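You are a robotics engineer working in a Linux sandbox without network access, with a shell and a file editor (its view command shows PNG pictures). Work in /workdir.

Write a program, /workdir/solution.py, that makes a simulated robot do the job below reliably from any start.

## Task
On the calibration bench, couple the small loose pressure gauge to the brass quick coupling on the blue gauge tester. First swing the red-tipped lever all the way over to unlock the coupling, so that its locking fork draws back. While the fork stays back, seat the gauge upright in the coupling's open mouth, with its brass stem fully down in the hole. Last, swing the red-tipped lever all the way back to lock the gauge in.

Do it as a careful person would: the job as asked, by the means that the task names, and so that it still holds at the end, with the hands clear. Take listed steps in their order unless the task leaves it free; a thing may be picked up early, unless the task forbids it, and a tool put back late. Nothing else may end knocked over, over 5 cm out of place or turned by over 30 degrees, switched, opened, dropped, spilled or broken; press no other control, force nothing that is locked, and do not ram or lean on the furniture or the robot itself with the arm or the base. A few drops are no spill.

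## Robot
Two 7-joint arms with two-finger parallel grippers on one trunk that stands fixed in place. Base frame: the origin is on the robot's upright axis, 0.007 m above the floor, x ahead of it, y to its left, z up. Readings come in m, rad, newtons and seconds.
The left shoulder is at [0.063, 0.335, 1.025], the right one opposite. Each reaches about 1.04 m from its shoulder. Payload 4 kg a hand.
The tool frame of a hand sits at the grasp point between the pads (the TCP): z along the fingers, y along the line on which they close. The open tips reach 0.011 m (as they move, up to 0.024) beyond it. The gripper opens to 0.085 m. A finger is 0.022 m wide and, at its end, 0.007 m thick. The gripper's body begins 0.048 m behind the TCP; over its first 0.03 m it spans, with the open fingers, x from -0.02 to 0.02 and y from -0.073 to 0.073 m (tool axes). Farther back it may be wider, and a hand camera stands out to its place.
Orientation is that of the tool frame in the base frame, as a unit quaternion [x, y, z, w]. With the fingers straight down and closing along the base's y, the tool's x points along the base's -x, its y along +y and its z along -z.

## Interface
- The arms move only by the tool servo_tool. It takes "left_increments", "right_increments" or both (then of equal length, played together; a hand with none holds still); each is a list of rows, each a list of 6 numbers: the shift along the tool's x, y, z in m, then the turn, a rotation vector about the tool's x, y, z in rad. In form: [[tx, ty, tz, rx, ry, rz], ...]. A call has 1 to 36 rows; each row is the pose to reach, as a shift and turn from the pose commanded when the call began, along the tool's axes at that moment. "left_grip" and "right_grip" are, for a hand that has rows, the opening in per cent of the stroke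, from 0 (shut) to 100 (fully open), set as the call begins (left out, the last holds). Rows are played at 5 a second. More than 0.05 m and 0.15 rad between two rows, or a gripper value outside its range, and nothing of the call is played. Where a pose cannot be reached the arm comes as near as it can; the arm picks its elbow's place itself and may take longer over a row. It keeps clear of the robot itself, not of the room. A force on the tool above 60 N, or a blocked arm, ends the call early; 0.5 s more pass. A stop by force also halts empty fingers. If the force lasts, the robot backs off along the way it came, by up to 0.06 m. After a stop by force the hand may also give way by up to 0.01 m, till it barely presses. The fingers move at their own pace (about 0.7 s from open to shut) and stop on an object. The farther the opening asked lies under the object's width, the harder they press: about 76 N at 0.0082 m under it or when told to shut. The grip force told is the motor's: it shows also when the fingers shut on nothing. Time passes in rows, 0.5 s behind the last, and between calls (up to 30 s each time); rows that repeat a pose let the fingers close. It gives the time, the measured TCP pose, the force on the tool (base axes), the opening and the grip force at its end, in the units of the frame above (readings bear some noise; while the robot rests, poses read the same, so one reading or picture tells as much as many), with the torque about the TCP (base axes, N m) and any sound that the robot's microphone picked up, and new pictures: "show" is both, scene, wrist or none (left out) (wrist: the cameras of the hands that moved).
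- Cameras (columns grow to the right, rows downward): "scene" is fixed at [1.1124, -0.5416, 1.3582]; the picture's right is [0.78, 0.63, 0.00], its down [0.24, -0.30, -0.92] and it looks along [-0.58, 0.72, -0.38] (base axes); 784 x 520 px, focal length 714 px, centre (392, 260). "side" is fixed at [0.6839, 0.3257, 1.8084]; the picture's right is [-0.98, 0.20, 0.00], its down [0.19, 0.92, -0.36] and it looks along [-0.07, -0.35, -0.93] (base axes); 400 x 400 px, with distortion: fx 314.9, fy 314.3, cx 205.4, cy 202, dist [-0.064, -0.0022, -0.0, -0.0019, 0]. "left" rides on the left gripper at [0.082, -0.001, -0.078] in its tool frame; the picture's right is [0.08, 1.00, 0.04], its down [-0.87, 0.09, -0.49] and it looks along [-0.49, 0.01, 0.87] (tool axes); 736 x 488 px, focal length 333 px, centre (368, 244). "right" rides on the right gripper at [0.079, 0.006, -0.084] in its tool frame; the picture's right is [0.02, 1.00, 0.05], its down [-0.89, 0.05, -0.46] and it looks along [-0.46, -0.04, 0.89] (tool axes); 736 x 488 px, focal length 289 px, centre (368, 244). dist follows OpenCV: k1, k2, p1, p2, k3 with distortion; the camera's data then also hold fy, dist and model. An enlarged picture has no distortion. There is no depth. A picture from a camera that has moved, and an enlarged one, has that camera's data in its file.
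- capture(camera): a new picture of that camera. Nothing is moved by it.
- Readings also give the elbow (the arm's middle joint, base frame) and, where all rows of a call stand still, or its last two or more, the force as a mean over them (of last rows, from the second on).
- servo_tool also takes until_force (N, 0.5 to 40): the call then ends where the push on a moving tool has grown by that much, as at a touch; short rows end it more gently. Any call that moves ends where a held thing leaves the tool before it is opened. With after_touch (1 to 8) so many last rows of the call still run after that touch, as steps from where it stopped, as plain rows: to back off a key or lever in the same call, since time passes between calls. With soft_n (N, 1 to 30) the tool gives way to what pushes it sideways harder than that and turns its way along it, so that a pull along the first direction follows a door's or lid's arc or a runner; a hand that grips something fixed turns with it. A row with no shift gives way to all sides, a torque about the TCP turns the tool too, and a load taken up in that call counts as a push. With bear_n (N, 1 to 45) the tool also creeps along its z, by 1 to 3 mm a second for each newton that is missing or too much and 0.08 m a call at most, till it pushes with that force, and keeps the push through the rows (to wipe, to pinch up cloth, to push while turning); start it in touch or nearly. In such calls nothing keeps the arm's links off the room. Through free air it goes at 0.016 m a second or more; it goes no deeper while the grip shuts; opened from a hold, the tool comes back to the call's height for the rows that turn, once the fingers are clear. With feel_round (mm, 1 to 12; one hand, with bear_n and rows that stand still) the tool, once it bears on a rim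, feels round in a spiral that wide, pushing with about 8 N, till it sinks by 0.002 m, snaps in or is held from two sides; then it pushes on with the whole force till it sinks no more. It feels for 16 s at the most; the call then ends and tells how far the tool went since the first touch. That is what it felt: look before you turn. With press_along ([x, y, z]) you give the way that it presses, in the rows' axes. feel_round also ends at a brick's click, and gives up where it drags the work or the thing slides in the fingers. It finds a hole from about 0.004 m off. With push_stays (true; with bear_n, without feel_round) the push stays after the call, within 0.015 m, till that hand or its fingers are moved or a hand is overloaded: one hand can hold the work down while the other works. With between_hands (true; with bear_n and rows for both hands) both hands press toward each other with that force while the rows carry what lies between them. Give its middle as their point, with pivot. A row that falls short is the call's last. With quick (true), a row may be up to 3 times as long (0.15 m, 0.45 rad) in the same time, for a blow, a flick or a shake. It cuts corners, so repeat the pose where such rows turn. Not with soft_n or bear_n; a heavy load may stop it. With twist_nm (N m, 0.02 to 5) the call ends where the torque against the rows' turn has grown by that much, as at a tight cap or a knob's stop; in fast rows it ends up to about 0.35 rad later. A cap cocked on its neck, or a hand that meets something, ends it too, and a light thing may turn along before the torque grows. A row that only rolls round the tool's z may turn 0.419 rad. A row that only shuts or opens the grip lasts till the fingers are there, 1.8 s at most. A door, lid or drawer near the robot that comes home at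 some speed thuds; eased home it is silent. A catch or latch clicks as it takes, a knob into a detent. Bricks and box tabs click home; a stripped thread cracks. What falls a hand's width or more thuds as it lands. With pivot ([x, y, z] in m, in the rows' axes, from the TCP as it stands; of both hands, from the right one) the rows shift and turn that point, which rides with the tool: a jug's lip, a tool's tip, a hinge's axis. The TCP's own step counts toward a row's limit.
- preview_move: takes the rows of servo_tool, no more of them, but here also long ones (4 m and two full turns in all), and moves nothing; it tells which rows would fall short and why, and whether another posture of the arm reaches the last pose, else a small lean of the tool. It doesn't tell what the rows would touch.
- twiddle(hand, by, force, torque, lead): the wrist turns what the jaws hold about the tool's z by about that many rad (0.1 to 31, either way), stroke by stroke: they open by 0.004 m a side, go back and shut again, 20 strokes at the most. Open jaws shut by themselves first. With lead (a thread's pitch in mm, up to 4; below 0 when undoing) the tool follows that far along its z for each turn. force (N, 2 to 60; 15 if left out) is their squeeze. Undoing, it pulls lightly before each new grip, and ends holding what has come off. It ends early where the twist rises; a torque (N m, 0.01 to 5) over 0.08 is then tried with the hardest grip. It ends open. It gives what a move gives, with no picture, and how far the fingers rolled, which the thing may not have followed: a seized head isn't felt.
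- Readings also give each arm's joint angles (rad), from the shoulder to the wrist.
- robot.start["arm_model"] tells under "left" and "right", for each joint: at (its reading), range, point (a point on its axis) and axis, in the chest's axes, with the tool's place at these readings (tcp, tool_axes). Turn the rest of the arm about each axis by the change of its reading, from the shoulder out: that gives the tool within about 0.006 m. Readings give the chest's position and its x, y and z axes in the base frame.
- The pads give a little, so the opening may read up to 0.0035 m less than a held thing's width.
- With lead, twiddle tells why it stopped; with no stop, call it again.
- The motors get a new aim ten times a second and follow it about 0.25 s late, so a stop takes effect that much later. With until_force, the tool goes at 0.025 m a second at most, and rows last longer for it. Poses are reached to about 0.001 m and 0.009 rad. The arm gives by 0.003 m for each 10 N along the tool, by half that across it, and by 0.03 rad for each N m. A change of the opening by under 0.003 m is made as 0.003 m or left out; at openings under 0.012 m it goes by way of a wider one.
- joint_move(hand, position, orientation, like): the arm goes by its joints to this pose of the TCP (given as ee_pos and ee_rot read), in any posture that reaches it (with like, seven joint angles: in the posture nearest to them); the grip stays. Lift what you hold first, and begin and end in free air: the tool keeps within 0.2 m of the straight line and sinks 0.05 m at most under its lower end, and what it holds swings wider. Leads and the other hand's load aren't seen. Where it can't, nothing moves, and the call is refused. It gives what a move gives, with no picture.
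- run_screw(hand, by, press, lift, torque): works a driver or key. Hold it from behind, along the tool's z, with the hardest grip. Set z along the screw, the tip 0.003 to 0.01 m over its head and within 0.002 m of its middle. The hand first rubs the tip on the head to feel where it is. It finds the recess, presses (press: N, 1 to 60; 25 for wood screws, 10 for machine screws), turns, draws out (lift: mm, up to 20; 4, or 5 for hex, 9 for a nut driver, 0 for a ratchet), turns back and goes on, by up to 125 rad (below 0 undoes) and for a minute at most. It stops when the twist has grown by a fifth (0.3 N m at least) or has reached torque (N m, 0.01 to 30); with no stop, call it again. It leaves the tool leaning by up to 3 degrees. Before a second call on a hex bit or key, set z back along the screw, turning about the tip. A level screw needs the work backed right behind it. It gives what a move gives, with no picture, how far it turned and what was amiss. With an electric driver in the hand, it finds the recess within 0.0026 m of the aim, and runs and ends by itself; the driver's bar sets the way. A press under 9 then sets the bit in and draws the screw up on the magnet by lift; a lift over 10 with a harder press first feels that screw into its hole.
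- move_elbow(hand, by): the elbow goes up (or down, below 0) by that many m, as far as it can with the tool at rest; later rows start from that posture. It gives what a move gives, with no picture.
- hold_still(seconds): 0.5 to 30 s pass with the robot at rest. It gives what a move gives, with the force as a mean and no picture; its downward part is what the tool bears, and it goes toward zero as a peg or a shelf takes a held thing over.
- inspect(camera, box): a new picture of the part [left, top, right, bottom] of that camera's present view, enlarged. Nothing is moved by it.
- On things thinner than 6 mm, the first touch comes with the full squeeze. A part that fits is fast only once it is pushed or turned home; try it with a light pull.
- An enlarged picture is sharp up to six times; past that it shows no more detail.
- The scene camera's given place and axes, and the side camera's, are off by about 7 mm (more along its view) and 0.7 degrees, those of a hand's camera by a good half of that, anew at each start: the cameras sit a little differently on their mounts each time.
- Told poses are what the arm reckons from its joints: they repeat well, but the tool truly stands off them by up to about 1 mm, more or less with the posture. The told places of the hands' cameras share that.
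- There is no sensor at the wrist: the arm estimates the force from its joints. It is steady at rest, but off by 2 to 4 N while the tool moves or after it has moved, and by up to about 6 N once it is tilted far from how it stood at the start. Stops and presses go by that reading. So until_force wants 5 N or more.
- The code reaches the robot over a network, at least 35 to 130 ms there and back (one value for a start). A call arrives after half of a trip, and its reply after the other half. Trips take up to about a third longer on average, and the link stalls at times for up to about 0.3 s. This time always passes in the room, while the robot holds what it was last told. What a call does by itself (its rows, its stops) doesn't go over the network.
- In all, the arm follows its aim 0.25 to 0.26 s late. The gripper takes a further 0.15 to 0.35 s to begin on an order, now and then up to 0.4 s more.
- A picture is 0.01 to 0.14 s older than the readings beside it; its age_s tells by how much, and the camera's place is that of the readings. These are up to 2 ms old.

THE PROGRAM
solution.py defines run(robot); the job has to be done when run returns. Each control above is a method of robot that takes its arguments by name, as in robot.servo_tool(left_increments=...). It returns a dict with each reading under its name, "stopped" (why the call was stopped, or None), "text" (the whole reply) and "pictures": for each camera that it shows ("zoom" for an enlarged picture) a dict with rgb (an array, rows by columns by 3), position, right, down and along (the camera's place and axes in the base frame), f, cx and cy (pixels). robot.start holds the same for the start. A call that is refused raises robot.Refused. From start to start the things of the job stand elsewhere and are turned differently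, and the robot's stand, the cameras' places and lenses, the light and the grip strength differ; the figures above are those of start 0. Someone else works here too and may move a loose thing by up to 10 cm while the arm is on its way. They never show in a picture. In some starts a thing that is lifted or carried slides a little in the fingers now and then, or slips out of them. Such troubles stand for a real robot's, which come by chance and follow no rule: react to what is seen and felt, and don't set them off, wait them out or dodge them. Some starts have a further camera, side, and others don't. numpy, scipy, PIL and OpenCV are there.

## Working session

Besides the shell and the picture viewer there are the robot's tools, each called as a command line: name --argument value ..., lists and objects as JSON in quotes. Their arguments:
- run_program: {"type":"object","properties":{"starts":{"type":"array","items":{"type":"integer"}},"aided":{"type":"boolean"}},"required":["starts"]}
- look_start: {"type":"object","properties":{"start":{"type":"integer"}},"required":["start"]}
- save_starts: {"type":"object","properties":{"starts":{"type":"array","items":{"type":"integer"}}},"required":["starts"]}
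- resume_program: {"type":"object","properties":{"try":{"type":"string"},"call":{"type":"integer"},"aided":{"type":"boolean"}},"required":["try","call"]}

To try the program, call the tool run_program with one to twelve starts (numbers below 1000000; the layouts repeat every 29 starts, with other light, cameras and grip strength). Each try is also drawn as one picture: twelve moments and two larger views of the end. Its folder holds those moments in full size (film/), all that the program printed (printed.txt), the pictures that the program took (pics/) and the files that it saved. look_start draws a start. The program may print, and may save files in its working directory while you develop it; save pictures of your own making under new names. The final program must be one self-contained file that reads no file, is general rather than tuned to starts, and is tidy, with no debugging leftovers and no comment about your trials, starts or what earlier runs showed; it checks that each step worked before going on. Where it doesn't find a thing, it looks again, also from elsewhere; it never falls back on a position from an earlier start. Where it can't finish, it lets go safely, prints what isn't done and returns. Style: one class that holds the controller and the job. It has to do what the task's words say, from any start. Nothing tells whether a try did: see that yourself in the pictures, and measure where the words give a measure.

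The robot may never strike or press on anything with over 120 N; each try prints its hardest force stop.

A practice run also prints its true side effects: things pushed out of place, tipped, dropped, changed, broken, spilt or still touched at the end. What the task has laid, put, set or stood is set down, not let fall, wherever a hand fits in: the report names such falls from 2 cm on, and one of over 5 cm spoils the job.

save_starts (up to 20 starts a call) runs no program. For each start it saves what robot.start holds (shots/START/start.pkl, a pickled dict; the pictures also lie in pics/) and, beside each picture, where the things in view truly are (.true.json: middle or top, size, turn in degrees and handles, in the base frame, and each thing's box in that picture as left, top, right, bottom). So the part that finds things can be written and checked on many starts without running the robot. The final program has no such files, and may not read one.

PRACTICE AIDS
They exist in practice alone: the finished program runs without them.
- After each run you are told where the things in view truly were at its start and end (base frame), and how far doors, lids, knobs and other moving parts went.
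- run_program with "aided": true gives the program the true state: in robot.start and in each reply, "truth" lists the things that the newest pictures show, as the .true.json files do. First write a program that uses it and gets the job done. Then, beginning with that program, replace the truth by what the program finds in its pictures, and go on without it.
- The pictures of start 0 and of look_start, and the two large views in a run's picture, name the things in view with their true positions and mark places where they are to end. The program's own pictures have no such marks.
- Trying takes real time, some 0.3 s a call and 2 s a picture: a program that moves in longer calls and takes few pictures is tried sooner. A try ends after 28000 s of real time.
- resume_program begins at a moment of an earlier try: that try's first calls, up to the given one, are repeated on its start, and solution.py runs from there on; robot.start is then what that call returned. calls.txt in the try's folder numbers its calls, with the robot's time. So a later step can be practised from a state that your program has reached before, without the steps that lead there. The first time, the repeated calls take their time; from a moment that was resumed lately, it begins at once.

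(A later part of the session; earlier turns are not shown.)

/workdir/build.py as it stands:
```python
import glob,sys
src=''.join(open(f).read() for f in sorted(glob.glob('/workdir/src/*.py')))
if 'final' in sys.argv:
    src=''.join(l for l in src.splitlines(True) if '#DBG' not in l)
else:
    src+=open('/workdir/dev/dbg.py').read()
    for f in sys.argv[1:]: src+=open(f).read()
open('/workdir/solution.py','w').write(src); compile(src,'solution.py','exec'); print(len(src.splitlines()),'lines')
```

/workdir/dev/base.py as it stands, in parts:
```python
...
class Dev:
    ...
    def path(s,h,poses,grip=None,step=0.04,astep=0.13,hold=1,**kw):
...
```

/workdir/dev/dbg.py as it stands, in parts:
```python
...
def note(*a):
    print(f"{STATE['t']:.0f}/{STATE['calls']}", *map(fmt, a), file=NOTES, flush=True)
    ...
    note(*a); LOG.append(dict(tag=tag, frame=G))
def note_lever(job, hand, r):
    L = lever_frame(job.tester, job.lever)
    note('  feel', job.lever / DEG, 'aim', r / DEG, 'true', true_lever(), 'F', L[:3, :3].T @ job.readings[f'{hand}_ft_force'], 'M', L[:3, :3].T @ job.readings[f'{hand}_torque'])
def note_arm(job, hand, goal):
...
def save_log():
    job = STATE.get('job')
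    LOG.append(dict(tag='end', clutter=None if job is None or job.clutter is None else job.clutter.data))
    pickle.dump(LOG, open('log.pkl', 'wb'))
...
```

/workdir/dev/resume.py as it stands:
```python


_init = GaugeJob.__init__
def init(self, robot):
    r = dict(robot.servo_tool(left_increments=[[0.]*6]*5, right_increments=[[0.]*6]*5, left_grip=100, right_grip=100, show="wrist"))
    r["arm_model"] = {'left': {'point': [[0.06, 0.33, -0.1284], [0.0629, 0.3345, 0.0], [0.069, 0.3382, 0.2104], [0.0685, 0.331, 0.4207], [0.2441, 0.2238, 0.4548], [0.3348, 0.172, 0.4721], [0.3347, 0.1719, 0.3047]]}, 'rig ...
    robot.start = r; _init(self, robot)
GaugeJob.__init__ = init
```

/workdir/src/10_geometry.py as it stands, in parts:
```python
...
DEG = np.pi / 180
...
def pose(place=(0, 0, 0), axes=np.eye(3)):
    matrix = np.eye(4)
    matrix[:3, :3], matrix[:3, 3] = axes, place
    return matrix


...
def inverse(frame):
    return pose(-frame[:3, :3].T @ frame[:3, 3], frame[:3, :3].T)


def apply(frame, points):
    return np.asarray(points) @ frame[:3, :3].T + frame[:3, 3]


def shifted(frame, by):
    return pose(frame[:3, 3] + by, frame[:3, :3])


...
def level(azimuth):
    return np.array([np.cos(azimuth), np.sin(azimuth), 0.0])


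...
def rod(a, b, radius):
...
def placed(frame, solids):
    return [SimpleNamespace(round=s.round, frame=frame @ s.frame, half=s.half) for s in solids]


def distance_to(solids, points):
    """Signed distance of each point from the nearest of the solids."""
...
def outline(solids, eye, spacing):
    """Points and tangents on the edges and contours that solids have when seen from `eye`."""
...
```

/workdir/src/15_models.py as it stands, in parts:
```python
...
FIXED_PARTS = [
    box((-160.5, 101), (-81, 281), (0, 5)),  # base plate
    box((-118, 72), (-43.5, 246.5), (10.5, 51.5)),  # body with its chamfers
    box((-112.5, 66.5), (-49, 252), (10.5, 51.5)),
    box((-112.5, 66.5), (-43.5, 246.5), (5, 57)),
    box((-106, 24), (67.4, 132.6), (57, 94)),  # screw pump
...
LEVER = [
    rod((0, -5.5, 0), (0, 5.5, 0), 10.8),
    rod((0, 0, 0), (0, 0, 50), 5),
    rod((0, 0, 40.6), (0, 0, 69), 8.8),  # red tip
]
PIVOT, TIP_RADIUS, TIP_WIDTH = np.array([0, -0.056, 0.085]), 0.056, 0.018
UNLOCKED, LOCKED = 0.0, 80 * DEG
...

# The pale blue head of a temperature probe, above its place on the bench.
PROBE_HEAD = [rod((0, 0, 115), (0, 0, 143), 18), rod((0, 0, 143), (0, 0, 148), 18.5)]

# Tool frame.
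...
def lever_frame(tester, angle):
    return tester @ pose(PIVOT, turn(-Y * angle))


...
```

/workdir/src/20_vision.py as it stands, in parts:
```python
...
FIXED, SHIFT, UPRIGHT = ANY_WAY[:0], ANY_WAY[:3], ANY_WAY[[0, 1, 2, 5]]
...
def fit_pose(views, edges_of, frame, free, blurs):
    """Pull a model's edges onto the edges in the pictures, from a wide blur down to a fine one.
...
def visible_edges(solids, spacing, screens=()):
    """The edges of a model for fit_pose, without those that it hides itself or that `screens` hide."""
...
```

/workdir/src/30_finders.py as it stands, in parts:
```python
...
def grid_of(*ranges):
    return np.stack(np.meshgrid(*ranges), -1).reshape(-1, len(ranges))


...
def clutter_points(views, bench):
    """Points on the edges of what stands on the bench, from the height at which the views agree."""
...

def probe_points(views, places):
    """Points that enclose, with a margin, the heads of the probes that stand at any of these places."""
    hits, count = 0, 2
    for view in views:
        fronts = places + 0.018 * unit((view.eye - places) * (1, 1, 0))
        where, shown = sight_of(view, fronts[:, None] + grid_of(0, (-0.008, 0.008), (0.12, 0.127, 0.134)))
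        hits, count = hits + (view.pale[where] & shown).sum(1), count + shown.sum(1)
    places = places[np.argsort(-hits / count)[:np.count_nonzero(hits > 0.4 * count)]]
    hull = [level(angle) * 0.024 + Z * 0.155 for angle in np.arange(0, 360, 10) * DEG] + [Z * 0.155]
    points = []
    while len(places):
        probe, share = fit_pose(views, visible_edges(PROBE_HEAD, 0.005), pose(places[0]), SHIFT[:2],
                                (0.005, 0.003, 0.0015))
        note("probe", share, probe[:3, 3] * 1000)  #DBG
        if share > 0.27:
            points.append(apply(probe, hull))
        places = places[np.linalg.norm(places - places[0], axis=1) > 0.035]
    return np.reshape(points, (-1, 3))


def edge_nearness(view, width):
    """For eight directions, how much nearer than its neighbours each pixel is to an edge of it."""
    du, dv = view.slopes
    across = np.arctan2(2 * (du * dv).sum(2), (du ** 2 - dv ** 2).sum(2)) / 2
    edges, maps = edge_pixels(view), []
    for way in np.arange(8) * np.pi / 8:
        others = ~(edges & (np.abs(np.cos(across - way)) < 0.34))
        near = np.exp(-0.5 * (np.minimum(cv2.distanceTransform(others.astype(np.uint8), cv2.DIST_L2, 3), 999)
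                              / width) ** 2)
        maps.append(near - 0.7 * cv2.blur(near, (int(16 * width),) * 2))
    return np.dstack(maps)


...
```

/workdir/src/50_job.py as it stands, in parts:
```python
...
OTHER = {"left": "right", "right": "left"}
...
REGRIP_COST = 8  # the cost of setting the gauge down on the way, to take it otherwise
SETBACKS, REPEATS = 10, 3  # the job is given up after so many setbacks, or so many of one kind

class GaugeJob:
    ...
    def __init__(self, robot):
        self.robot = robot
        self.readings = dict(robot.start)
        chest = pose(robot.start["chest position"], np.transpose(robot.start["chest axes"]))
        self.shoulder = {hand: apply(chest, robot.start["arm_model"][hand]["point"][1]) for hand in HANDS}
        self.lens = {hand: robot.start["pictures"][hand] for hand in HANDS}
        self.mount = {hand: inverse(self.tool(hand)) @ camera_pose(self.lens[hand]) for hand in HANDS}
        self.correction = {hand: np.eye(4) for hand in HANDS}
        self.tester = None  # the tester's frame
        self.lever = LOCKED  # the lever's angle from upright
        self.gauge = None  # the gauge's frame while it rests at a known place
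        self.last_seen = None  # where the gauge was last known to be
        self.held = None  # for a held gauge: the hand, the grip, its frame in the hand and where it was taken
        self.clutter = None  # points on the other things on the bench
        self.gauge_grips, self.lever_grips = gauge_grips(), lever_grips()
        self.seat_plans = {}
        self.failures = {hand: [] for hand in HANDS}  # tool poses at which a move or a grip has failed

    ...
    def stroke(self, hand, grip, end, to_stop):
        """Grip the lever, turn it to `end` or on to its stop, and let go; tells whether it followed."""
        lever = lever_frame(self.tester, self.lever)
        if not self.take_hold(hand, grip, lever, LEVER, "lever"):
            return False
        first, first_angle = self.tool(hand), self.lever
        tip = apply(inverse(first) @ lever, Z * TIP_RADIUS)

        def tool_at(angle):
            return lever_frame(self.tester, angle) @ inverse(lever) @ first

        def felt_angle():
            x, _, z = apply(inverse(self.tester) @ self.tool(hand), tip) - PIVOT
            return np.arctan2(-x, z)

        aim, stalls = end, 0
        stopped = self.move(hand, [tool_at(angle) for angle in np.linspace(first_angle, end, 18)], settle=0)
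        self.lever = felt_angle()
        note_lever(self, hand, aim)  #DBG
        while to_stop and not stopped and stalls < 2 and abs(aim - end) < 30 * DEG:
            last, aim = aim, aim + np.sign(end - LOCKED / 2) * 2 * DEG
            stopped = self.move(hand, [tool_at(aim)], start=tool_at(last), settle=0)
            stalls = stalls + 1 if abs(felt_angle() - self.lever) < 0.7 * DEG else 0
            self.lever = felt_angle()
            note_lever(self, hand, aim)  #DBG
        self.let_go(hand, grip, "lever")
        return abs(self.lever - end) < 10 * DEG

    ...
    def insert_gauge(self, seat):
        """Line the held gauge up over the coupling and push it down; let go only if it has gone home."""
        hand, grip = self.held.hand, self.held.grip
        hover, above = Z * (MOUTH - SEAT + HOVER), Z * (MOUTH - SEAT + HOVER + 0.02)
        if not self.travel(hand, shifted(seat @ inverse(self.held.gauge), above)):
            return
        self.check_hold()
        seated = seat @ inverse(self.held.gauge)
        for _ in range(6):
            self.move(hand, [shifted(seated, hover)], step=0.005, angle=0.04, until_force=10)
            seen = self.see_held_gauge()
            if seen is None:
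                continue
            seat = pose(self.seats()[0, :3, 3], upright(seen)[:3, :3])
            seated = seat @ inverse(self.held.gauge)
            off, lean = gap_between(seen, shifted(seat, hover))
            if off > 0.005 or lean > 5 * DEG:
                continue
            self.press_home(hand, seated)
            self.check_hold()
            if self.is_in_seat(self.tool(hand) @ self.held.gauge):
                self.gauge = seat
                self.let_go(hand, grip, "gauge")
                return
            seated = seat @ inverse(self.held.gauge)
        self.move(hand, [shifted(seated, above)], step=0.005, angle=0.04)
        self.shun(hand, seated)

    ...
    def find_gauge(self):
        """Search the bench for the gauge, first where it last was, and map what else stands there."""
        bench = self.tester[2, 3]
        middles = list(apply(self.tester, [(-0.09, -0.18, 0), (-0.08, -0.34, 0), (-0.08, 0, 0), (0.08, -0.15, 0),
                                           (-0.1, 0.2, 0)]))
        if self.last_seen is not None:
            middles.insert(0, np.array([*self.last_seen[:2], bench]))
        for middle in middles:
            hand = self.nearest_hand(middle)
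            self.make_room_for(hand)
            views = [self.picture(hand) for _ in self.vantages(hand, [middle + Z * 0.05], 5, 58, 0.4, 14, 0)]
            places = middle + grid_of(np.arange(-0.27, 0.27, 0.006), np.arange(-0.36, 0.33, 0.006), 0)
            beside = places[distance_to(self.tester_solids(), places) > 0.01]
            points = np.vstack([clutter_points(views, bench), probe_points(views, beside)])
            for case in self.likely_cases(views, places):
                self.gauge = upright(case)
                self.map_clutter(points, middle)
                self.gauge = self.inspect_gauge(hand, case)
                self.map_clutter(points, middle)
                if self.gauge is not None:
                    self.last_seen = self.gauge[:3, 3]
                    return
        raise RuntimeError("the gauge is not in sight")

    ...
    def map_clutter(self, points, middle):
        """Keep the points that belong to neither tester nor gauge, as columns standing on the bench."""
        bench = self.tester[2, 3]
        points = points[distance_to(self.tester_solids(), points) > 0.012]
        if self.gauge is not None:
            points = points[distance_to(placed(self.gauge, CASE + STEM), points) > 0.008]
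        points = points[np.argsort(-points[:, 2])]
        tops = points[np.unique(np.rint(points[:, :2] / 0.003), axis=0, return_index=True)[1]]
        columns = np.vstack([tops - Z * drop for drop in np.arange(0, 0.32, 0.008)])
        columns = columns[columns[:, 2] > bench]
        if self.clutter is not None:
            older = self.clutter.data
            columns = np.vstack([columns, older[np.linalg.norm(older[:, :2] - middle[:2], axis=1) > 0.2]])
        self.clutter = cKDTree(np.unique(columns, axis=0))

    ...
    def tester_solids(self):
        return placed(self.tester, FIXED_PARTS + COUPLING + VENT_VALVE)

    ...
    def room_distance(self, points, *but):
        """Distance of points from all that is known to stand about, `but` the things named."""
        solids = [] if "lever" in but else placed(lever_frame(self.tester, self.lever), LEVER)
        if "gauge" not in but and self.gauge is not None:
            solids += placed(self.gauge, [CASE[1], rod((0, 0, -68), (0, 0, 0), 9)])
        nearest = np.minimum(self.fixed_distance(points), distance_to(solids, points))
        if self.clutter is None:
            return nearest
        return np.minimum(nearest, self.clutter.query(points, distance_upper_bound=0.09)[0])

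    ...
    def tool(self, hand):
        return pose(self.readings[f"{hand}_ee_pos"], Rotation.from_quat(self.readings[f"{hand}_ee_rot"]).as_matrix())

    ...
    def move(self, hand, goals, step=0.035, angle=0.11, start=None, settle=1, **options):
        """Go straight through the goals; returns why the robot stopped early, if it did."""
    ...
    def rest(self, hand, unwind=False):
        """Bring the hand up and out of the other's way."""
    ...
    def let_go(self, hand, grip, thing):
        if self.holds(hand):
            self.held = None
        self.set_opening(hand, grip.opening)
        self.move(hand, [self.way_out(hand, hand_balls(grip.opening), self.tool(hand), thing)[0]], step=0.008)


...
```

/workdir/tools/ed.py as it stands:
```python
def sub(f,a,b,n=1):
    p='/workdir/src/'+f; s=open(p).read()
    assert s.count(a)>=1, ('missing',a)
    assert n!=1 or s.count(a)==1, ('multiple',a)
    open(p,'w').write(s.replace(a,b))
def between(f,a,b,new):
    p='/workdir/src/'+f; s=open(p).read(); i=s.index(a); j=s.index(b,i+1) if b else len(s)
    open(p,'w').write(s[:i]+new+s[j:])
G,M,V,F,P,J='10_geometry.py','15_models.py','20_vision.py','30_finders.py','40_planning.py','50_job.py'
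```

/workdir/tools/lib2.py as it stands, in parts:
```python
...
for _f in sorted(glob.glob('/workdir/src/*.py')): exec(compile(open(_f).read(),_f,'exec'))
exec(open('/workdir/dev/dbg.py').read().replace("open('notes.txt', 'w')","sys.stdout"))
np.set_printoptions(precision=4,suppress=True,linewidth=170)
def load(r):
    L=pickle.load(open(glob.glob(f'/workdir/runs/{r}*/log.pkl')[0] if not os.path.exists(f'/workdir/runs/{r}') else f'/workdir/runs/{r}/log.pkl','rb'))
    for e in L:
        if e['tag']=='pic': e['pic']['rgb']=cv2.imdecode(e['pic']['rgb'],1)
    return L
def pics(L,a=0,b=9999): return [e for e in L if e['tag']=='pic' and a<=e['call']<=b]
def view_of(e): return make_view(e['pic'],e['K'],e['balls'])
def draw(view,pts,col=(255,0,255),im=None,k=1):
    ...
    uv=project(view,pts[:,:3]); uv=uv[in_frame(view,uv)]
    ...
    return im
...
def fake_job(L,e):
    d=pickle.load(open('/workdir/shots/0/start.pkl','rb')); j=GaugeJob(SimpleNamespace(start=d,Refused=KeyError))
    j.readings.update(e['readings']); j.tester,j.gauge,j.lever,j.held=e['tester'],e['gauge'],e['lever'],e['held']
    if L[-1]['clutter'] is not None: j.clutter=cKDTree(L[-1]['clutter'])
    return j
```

```bash
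cd /workdir; sed -n 88,106p runs/028_start57/notes.txt | grep -v "  feel" | cut -c1-150; python3 - <<'E'
import glob,re,numpy as np
S=[]
for r in sorted(glob.glob('runs/014*')+glob.glob('runs/02*')):
    cur=[]
    for l in open(r+'/notes.txt'):
        m=re.search(r'feel (\S+) aim (\S+) true (\S+)',l)
        if m and m[3]!='None': cur.append([float(x) for x in m.groups()])
        elif 'STOP' not in l:
            if len(cur)>1: S.append((r,np.array(cur)))
            cur=[]
print(len(S))
for w,th in ((2,1.4),(2,2.0),(2,2.4),(3,3),(3,3.6)):
    res=[]
    for r,a in S:
        sg=1 if a[0,1]>40 else -1
        k=next((k for k in range(w,len(a)) if sg*(a[k,0]-a[k-w,0])<th),len(a)-1)
        res.append((abs(a[k,1]-a[0,1]),abs(a[k,2]-a[0,1])))
    res=np.array(res); print(w,th,'over',np.bincount((res[:,0]/2).round().astype(int)),'short max',res[:,1].max().round(1))
print([round(float(abs(a[0,2]-a[0,1])),1) for r,a in S if abs(a[0,2]-a[0,1])>2])
E
grep feel runs/020_start5/notes.txt | tail -7 | cut -c1-100
```

```text
279/142 stroke right 39.7 80.0 cost 1.9 (az -4 tilt 50 roll -0)
284/146   arm right [0.7 0.8 0.5 1.1 0.1 0.5 -0.6] elbow z 130.5 off 0.699 0.302
284/147 last look 3 0.636 [0.8 -0.2 0.4]
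289/149 hold 0.018 49.5 [-0.1 -0.7 0.8] [0.1 -0.1 0.7]
303/159 STOP stopped in row 1 (right hand): the force on the tool passed its limit  [5.7 0.3 7.1]
307/161 vantage right 17.6 36.0 0.27 cost 0.0016 0.00931
314/164   elbow right 0.381 [1.1 1.5 1.2 1.5 -1.0 -0.7 -0.4] 104.9 0.998
319/166   elbow right 0.0811 [0.6 0.8 0.3 1.8 -0.4 -0.9 -0.0] 130.4 0.413
88
2 1.4 over [ 0  0 29 39 18  2] short max 0.0
2 2.0 over [ 0  0 47 30 11] short max 0.0
2 2.4 over [ 0  0 62 17  9] short max 0.0
3 3 over [ 0  0 12 55 17  4] short max 0.0
3 3.6 over [ 0  0 12 62 14] short max 0.0
[4.8, 2.3, 2.8, 2.6, 4.1, 4.6, 4.5, 3.2, 3.5, 3.4, 2.7, 2.7, 2.4, 3.9, 4.1, 2.4, 4.1, 3.1, 2.4, 2.1, 4.5, 2.2, 2.3, 3.1, 3.8, 4.2]
443/231   feel 75.8 aim 80.0 true 80.0 F [7.9 -2.4 -1.9] M [0.3 1.4 -0.2]
444/232   feel 76.3 aim 82.0 true 80.0 F [9.4 -1.1 -1.9] M [0.4 1.6 -0.1]
445/233   feel 77.1 aim 84.0 true 80.0 F [11.7 -1.7 -3.6] M [0.2 1.5 -0.2]
446/234   feel 77.3 aim 86.0 true 80.0 F [12.6 -2.3 -3.0] M [0.3 1.4 -0.1]
446/235   feel 78.0 aim 88.0 true 80.0 F [14.6 -0.6 -2.8] M [0.3 1.5 -0.1]
447/236   feel 78.6 aim 90.0 true 80.0 F [14.6 -1.2 0.7] M [0.1 1.3 -0.1]
448/237   feel 79.2 aim 92.0 true 80.0 F [16.0 -1.2 0.8] M [0.1 1.3 -0.0]
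```

```bash
cd /workdir/tools; cat > /tmp/e.py <<'E'
from ed import *
between(J,'''        first, first_angle = self.tool(hand), self.lever''','''        self.let_go(hand, grip, "lever")
        return abs''','''        hold = inverse(lever) @ self.tool(hand)

        def felt_angle():
            x, _, z = apply(inverse(self.tester) @ self.tool(hand) @ inverse(hold), Z * TIP_RADIUS) - PIVOT
            return np.arctan2(-x, z)

        aims = [lever_frame(self.tester, angle) @ hold for angle in np.linspace(self.lever, end, 18)]
        stopped = self.move(hand, aims, settle=0)
        felt = [felt_angle()]
        note_lever(self, hand, felt, end)  #DBG
        nudge = lever_frame(self.tester, end)[:3, 0] * np.sign(LOCKED / 2 - end) * 0.002
        while to_stop and not stopped and len(felt) < 10:
            aims.append(shifted(aims[-1], nudge))
            stopped = self.move(hand, aims[-1:], start=aims[-2], settle=0)
            felt.append(felt_angle())
            note_lever(self, hand, felt, end)  #DBG
            if len(felt) > 2 and abs(felt[-1] - felt[-3]) < 2.2 * DEG:
                break  # the lever no longer follows: it is at its stop
        self.lever = felt[-1]
''')
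sub(J,'''                self.gauge = seat
                self.let_go(hand, grip, "gauge")
                return
''','''                self.gauge = seat
                with suppress(RuntimeError):
                    self.rest(OTHER[hand])
                self.let_go(hand, grip, "gauge")
                return
''')
sub(J,'SETBACKS, REPEATS = 10, 3','SETBACKS, REPEATS = 12, 4')
sub(M,'''# The pale blue head of a temperature probe, above its place on the bench.
PROBE_HEAD = [rod((0, 0, 115), (0, 0, 143), 18), rod((0, 0, 143), (0, 0, 148), 18.5)]
''','''# Probe frame: origin on the bench, under the pale blue head of a standing temperature probe.
PROBE_HEAD = [rod((0, 0, 115), (0, 0, 143), 18), rod((0, 0, 143), (0, 0, 148), 18.5)]
PROBE_WITH_MARGIN = [rod((0, 0, 0), (0, 0, 155), 15), rod((0, 0, 100), (0, 0, 155), 24)]
''')
between(F,'def probe_points(','    hits, count = 0, 2','''def search_probes(views, places):
    """The frames of the probes that stand at any of these places."""
''')
between(F,'''    hull = [level(angle)''','def edge_nearness','''    probes = []
    while len(places):
        probe, share = fit_pose(views, visible_edges(PROBE_HEAD, 0.005), pose(places[0]), SHIFT[:2],
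                                (0.005, 0.003, 0.0015))
        note("probe", share, probe[:3, 3] * 1000)  #DBG
        if share > 0.27:
            probes.append(probe)
        places = places[np.linalg.norm(places - places[0], axis=1) > 0.035]
    return probes


''')
sub(J,'''            beside = places[distance_to(self.tester_solids(), places) > 0.01]
            points = np.vstack([clutter_points(views, bench), probe_points(views, beside)])
''','''            for probe in search_probes(views, places[distance_to(self.tester_solids(), places) > 0.01]):
                self.probes += placed(probe, PROBE_WITH_MARGIN)
            points = clutter_points(views, bench)
''')
sub(J,'''        self.clutter = None  # points on the other things on the bench
''','''        self.probes = []  # solids round the temperature probes, which topple at a touch
        self.clutter = None  # points on the other things on the bench
''')
sub(J,'''        """Keep the points that belong to neither tester nor gauge, as columns standing on the bench."""''','''        """Keep the points that belong to no known thing, as columns standing on the bench."""''')
sub(J,'''        points = points[distance_to(self.tester_solids(), points) > 0.012]
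''','''        points = points[distance_to(self.tester_solids(), points) > 0.012]
        points = points[distance_to(self.probes, points) > 0]
''')
sub(J,'''        solids = [] if "lever" in but else placed(lever_frame(self.tester, self.lever), LEVER)
''','''        solids = list(self.probes)
        if "lever" not in but:
            solids += placed(lever_frame(self.tester, self.lever), LEVER)
''')
E
python3 - < /tmp/e.py; cd ..; python3 - <<'E'
s=open('dev/dbg.py').read()
s=s.replace("def note_lever(job, hand, r):\n    L = lever_frame(job.tester, job.lever)\n    note('  feel', job.lever / DEG, 'aim', r / DEG,","def note_lever(job, hand, felt, r):\n    L = lever_frame(job.tester, felt[-1])\n    note('  feel', felt[-1] / DEG, 'aim', r / DEG + np.sign(r - .7) * 2 * (len(felt) - 1),")
s=s.replace("dict(tag='end', ","dict(tag='end', probes=job and job.probes, ")
open('dev/dbg.py','w').write(s)
s=open('tools/lib2.py').read()
s=s.replace("    return j\n","    j.probes=L[-1].get('probes') or []\n    return j\n")
open('tools/lib2.py','w').write(s)
E
python3 build.py dev/resume.py; python3 - <<'E'
import sys; sys.path.insert(0,'tools')
from lib2 import *
L=load('028_start34'); P=pics(L,130,160); V=[view_of(e) for e in P[:5]]; T=P[0]['tester']
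pl=apply(T,(-0.1,-0.2,0))+grid_of(np.arange(-0.27, 0.27, 0.006), np.arange(-0.36, 0.33, 0.006), 0)
pr=search_probes(V,pl[distance_to(placed(T,FIXED_PARTS),pl)>.01]); S=sum([placed(p,PROBE_WITH_MARGIN) for p in pr],[])
ims=[cv2.resize(draw(v,outline(S,v.eye,0.003)),(640,424)) for v in (V[1],view_of(P[-1]))]
cv2.imwrite('v/m.png',np.hstack(ims)[...,::-1])
E
```

```text
1633 lines
0/0 probe 0.471 [744.2 -384.8 853.2]
0/0 probe 0.0859 [833.6 21.7 853.2]
0/0 probe 0.61 [730.7 -146.5 853.2]
0/0 probe 0.09 [873.8 19.1 853.2]
0/0 probe 0.576 [714.4 -248.1 853.2]
0/0 probe 0.0964 [922.4 27.0 853.2]
0/0 probe 0.0861 [568.9 -125.8 853.2]
0/0 probe 0.0865 [574.3 -213.8 853.2]
0/0 probe 0.0488 [560.5 59.4 853.2]
0/0 probe 0.0458 [571.7 -40.6 853.2]
0/0 probe 0.0826 [587.9 -13.5 853.2]
0/0 probe 0.12 [800.3 23.4 853.2]
```

View /workdir/v/m.png

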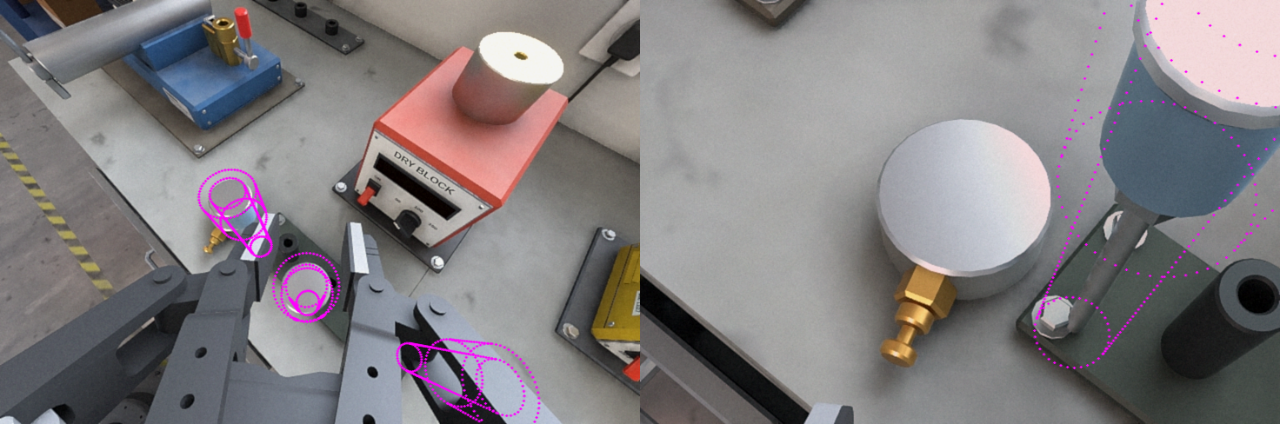

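resume_program --try "028_start34" --call 129 --aided true

```text
start 34: the program ran to its end; ended at 647 s after 206 calls; force stops 0; side effects: none; picture: runs/029_start34/film.png
truly, at the start (base frame, m): gauge comparator port lock middle [0.902, 0.056, 0.943], turned to 80.0 degrees (shut 0.0, open 80.0); pressure gauge middle [0.908, -0.093, 0.903], turned 143.0 degrees; gauge comparator test port top [0.939, 0.11, 0.952], turned -94.0 degrees; gauge comparator screw pump middle [0.691, 0.227, 0.994], turned to -0.0 degrees (shut 0.0, open 3600.0); temperature probe middle [0.73, -0.145, 0.93], turned -93.0 degrees; temperature probe middle [0.714, -0.247, 0.93], turned -53.0 degrees
truly, at the end (base frame, m): gauge comparator port lock middle [0.902, 0.056, 0.944], turned to 78.7 degrees (shut 0.0, open 80.0); pressure gauge middle [0.938, 0.109, 1.003], turned 106.0 degrees; gauge comparator test port top [0.939, 0.11, 0.952], turned -94.0 degrees; temperature probe middle [0.743, -0.384, 0.93], turned -128.0 degrees; temperature probe middle [0.714, -0.247, 0.93], turned -53.0 degrees; gauge comparator screw pump middle [0.691, 0.227, 0.994], turned to -0.0 degrees (shut 0.0, open 3600.0)
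truly, parts that move: gauge comparator port lock turns from 0 (shut) to 80 (open) degrees: 80 at the start, -0 to 80 on the way, 78.7 at the end; gauge comparator screw pump turns from 0 (shut) to 3600 (open) degrees: -0 at the start, -0 to -0 on the way, -0 at the end; dry block calibrator power switch turns from 0 (shut) to 56 (open) degrees: -0 at the start, -0 to -0 on the way, -0 at the end; dry block calibrator heat knob turns from 0 (shut) to 120 (open) degrees: 0 at the start, 0 to 0 on the way, 0 at the end; gauge comparator locking fork slides from 0 (shut) to 18 (open) mm: 18 at the start, -0 to 18 on the way, 17.7 at the end; calibration bench gauges drawer slides from 0 (shut) to 326 (open) mm: 54.8 at the start, 54.8 to 54.8 on the way, 54.8 at the end; vibration calibrator power switch turns from 0 (shut) to 56 (open) degrees: -0 at the start, -0 to -0 on the way, -0 at the end; gauge comparator vent valve turns from 0 (shut) to 90 (open) degrees: 0 at the start, 0 to 0 on the way, 0 at the end
```

```bash
cd /workdir; grep -E "feel|stroke|STOP" runs/029_start34/notes.txt; wc -l src/*.py; ls runs | tail -5
```

```text
328/46 stroke right 0 0 cost 1.8 (az 26 tilt 80 roll 0)
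364/59   feel -0.0805 aim 0 true 0.1 F [2.9 -0.2 2.3] M [-0.3 0.4 0.9]
365/60   feel -0.172 aim -2.0 true -0 F [-1.6 -1.6 2.8] M [-0.3 0.5 0.9]
366/61   feel -0.26 aim -4.0 true -0 F [-5.8 -2.9 3.2] M [-0.2 0.4 0.9]
450/107 STOP stopped in row 24 (left hand): the force on the tool changed by as muc [-3.1 -1.0 -1.4]
470/121 stroke right 0 13.0 cost 12.2 (az 26 tilt 90 roll -0)
535/153 stroke right 1.0 21.0 cost 13.3 (az 41 tilt 61 roll -1)
556/162   feel 20.6 aim 21.0 true 20.2 F [3.6 -0.6 -0.1] M [0.3 0.1 0.6]
561/164 stroke right 20.6 48.6 cost 5.2 (az 8 tilt 70 roll -6)
575/172   feel 48.1 aim 48.6 true 47.5 F [3.8 -4.1 -1.3] M [0.8 0.0 0.7]
579/174 stroke left 48.1 80.0 cost 1.8 (az -7 tilt 58 roll 13)
618/189   feel 77.1 aim 80.0 true 77.8 F [-2.2 1.5 6.7] M [-0.6 -0.4 0.4]
619/190   feel 77.3 aim 82.0 true 78.0 F [0.2 0.8 6.1] M [0.1 -0.6 0.5]
620/191   feel 77.9 aim 84.0 true 78.6 F [2.4 -0.3 6.5] M [0.3 -0.6 0.5]
  155 src/10_geometry.py
  123 src/15_models.py
  180 src/20_vision.py
  225 src/30_finders.py
   90 src/40_planning.py
  788 src/50_job.py
 1561 total
028_start49
028_start52
028_start56
028_start57
029_start34
```

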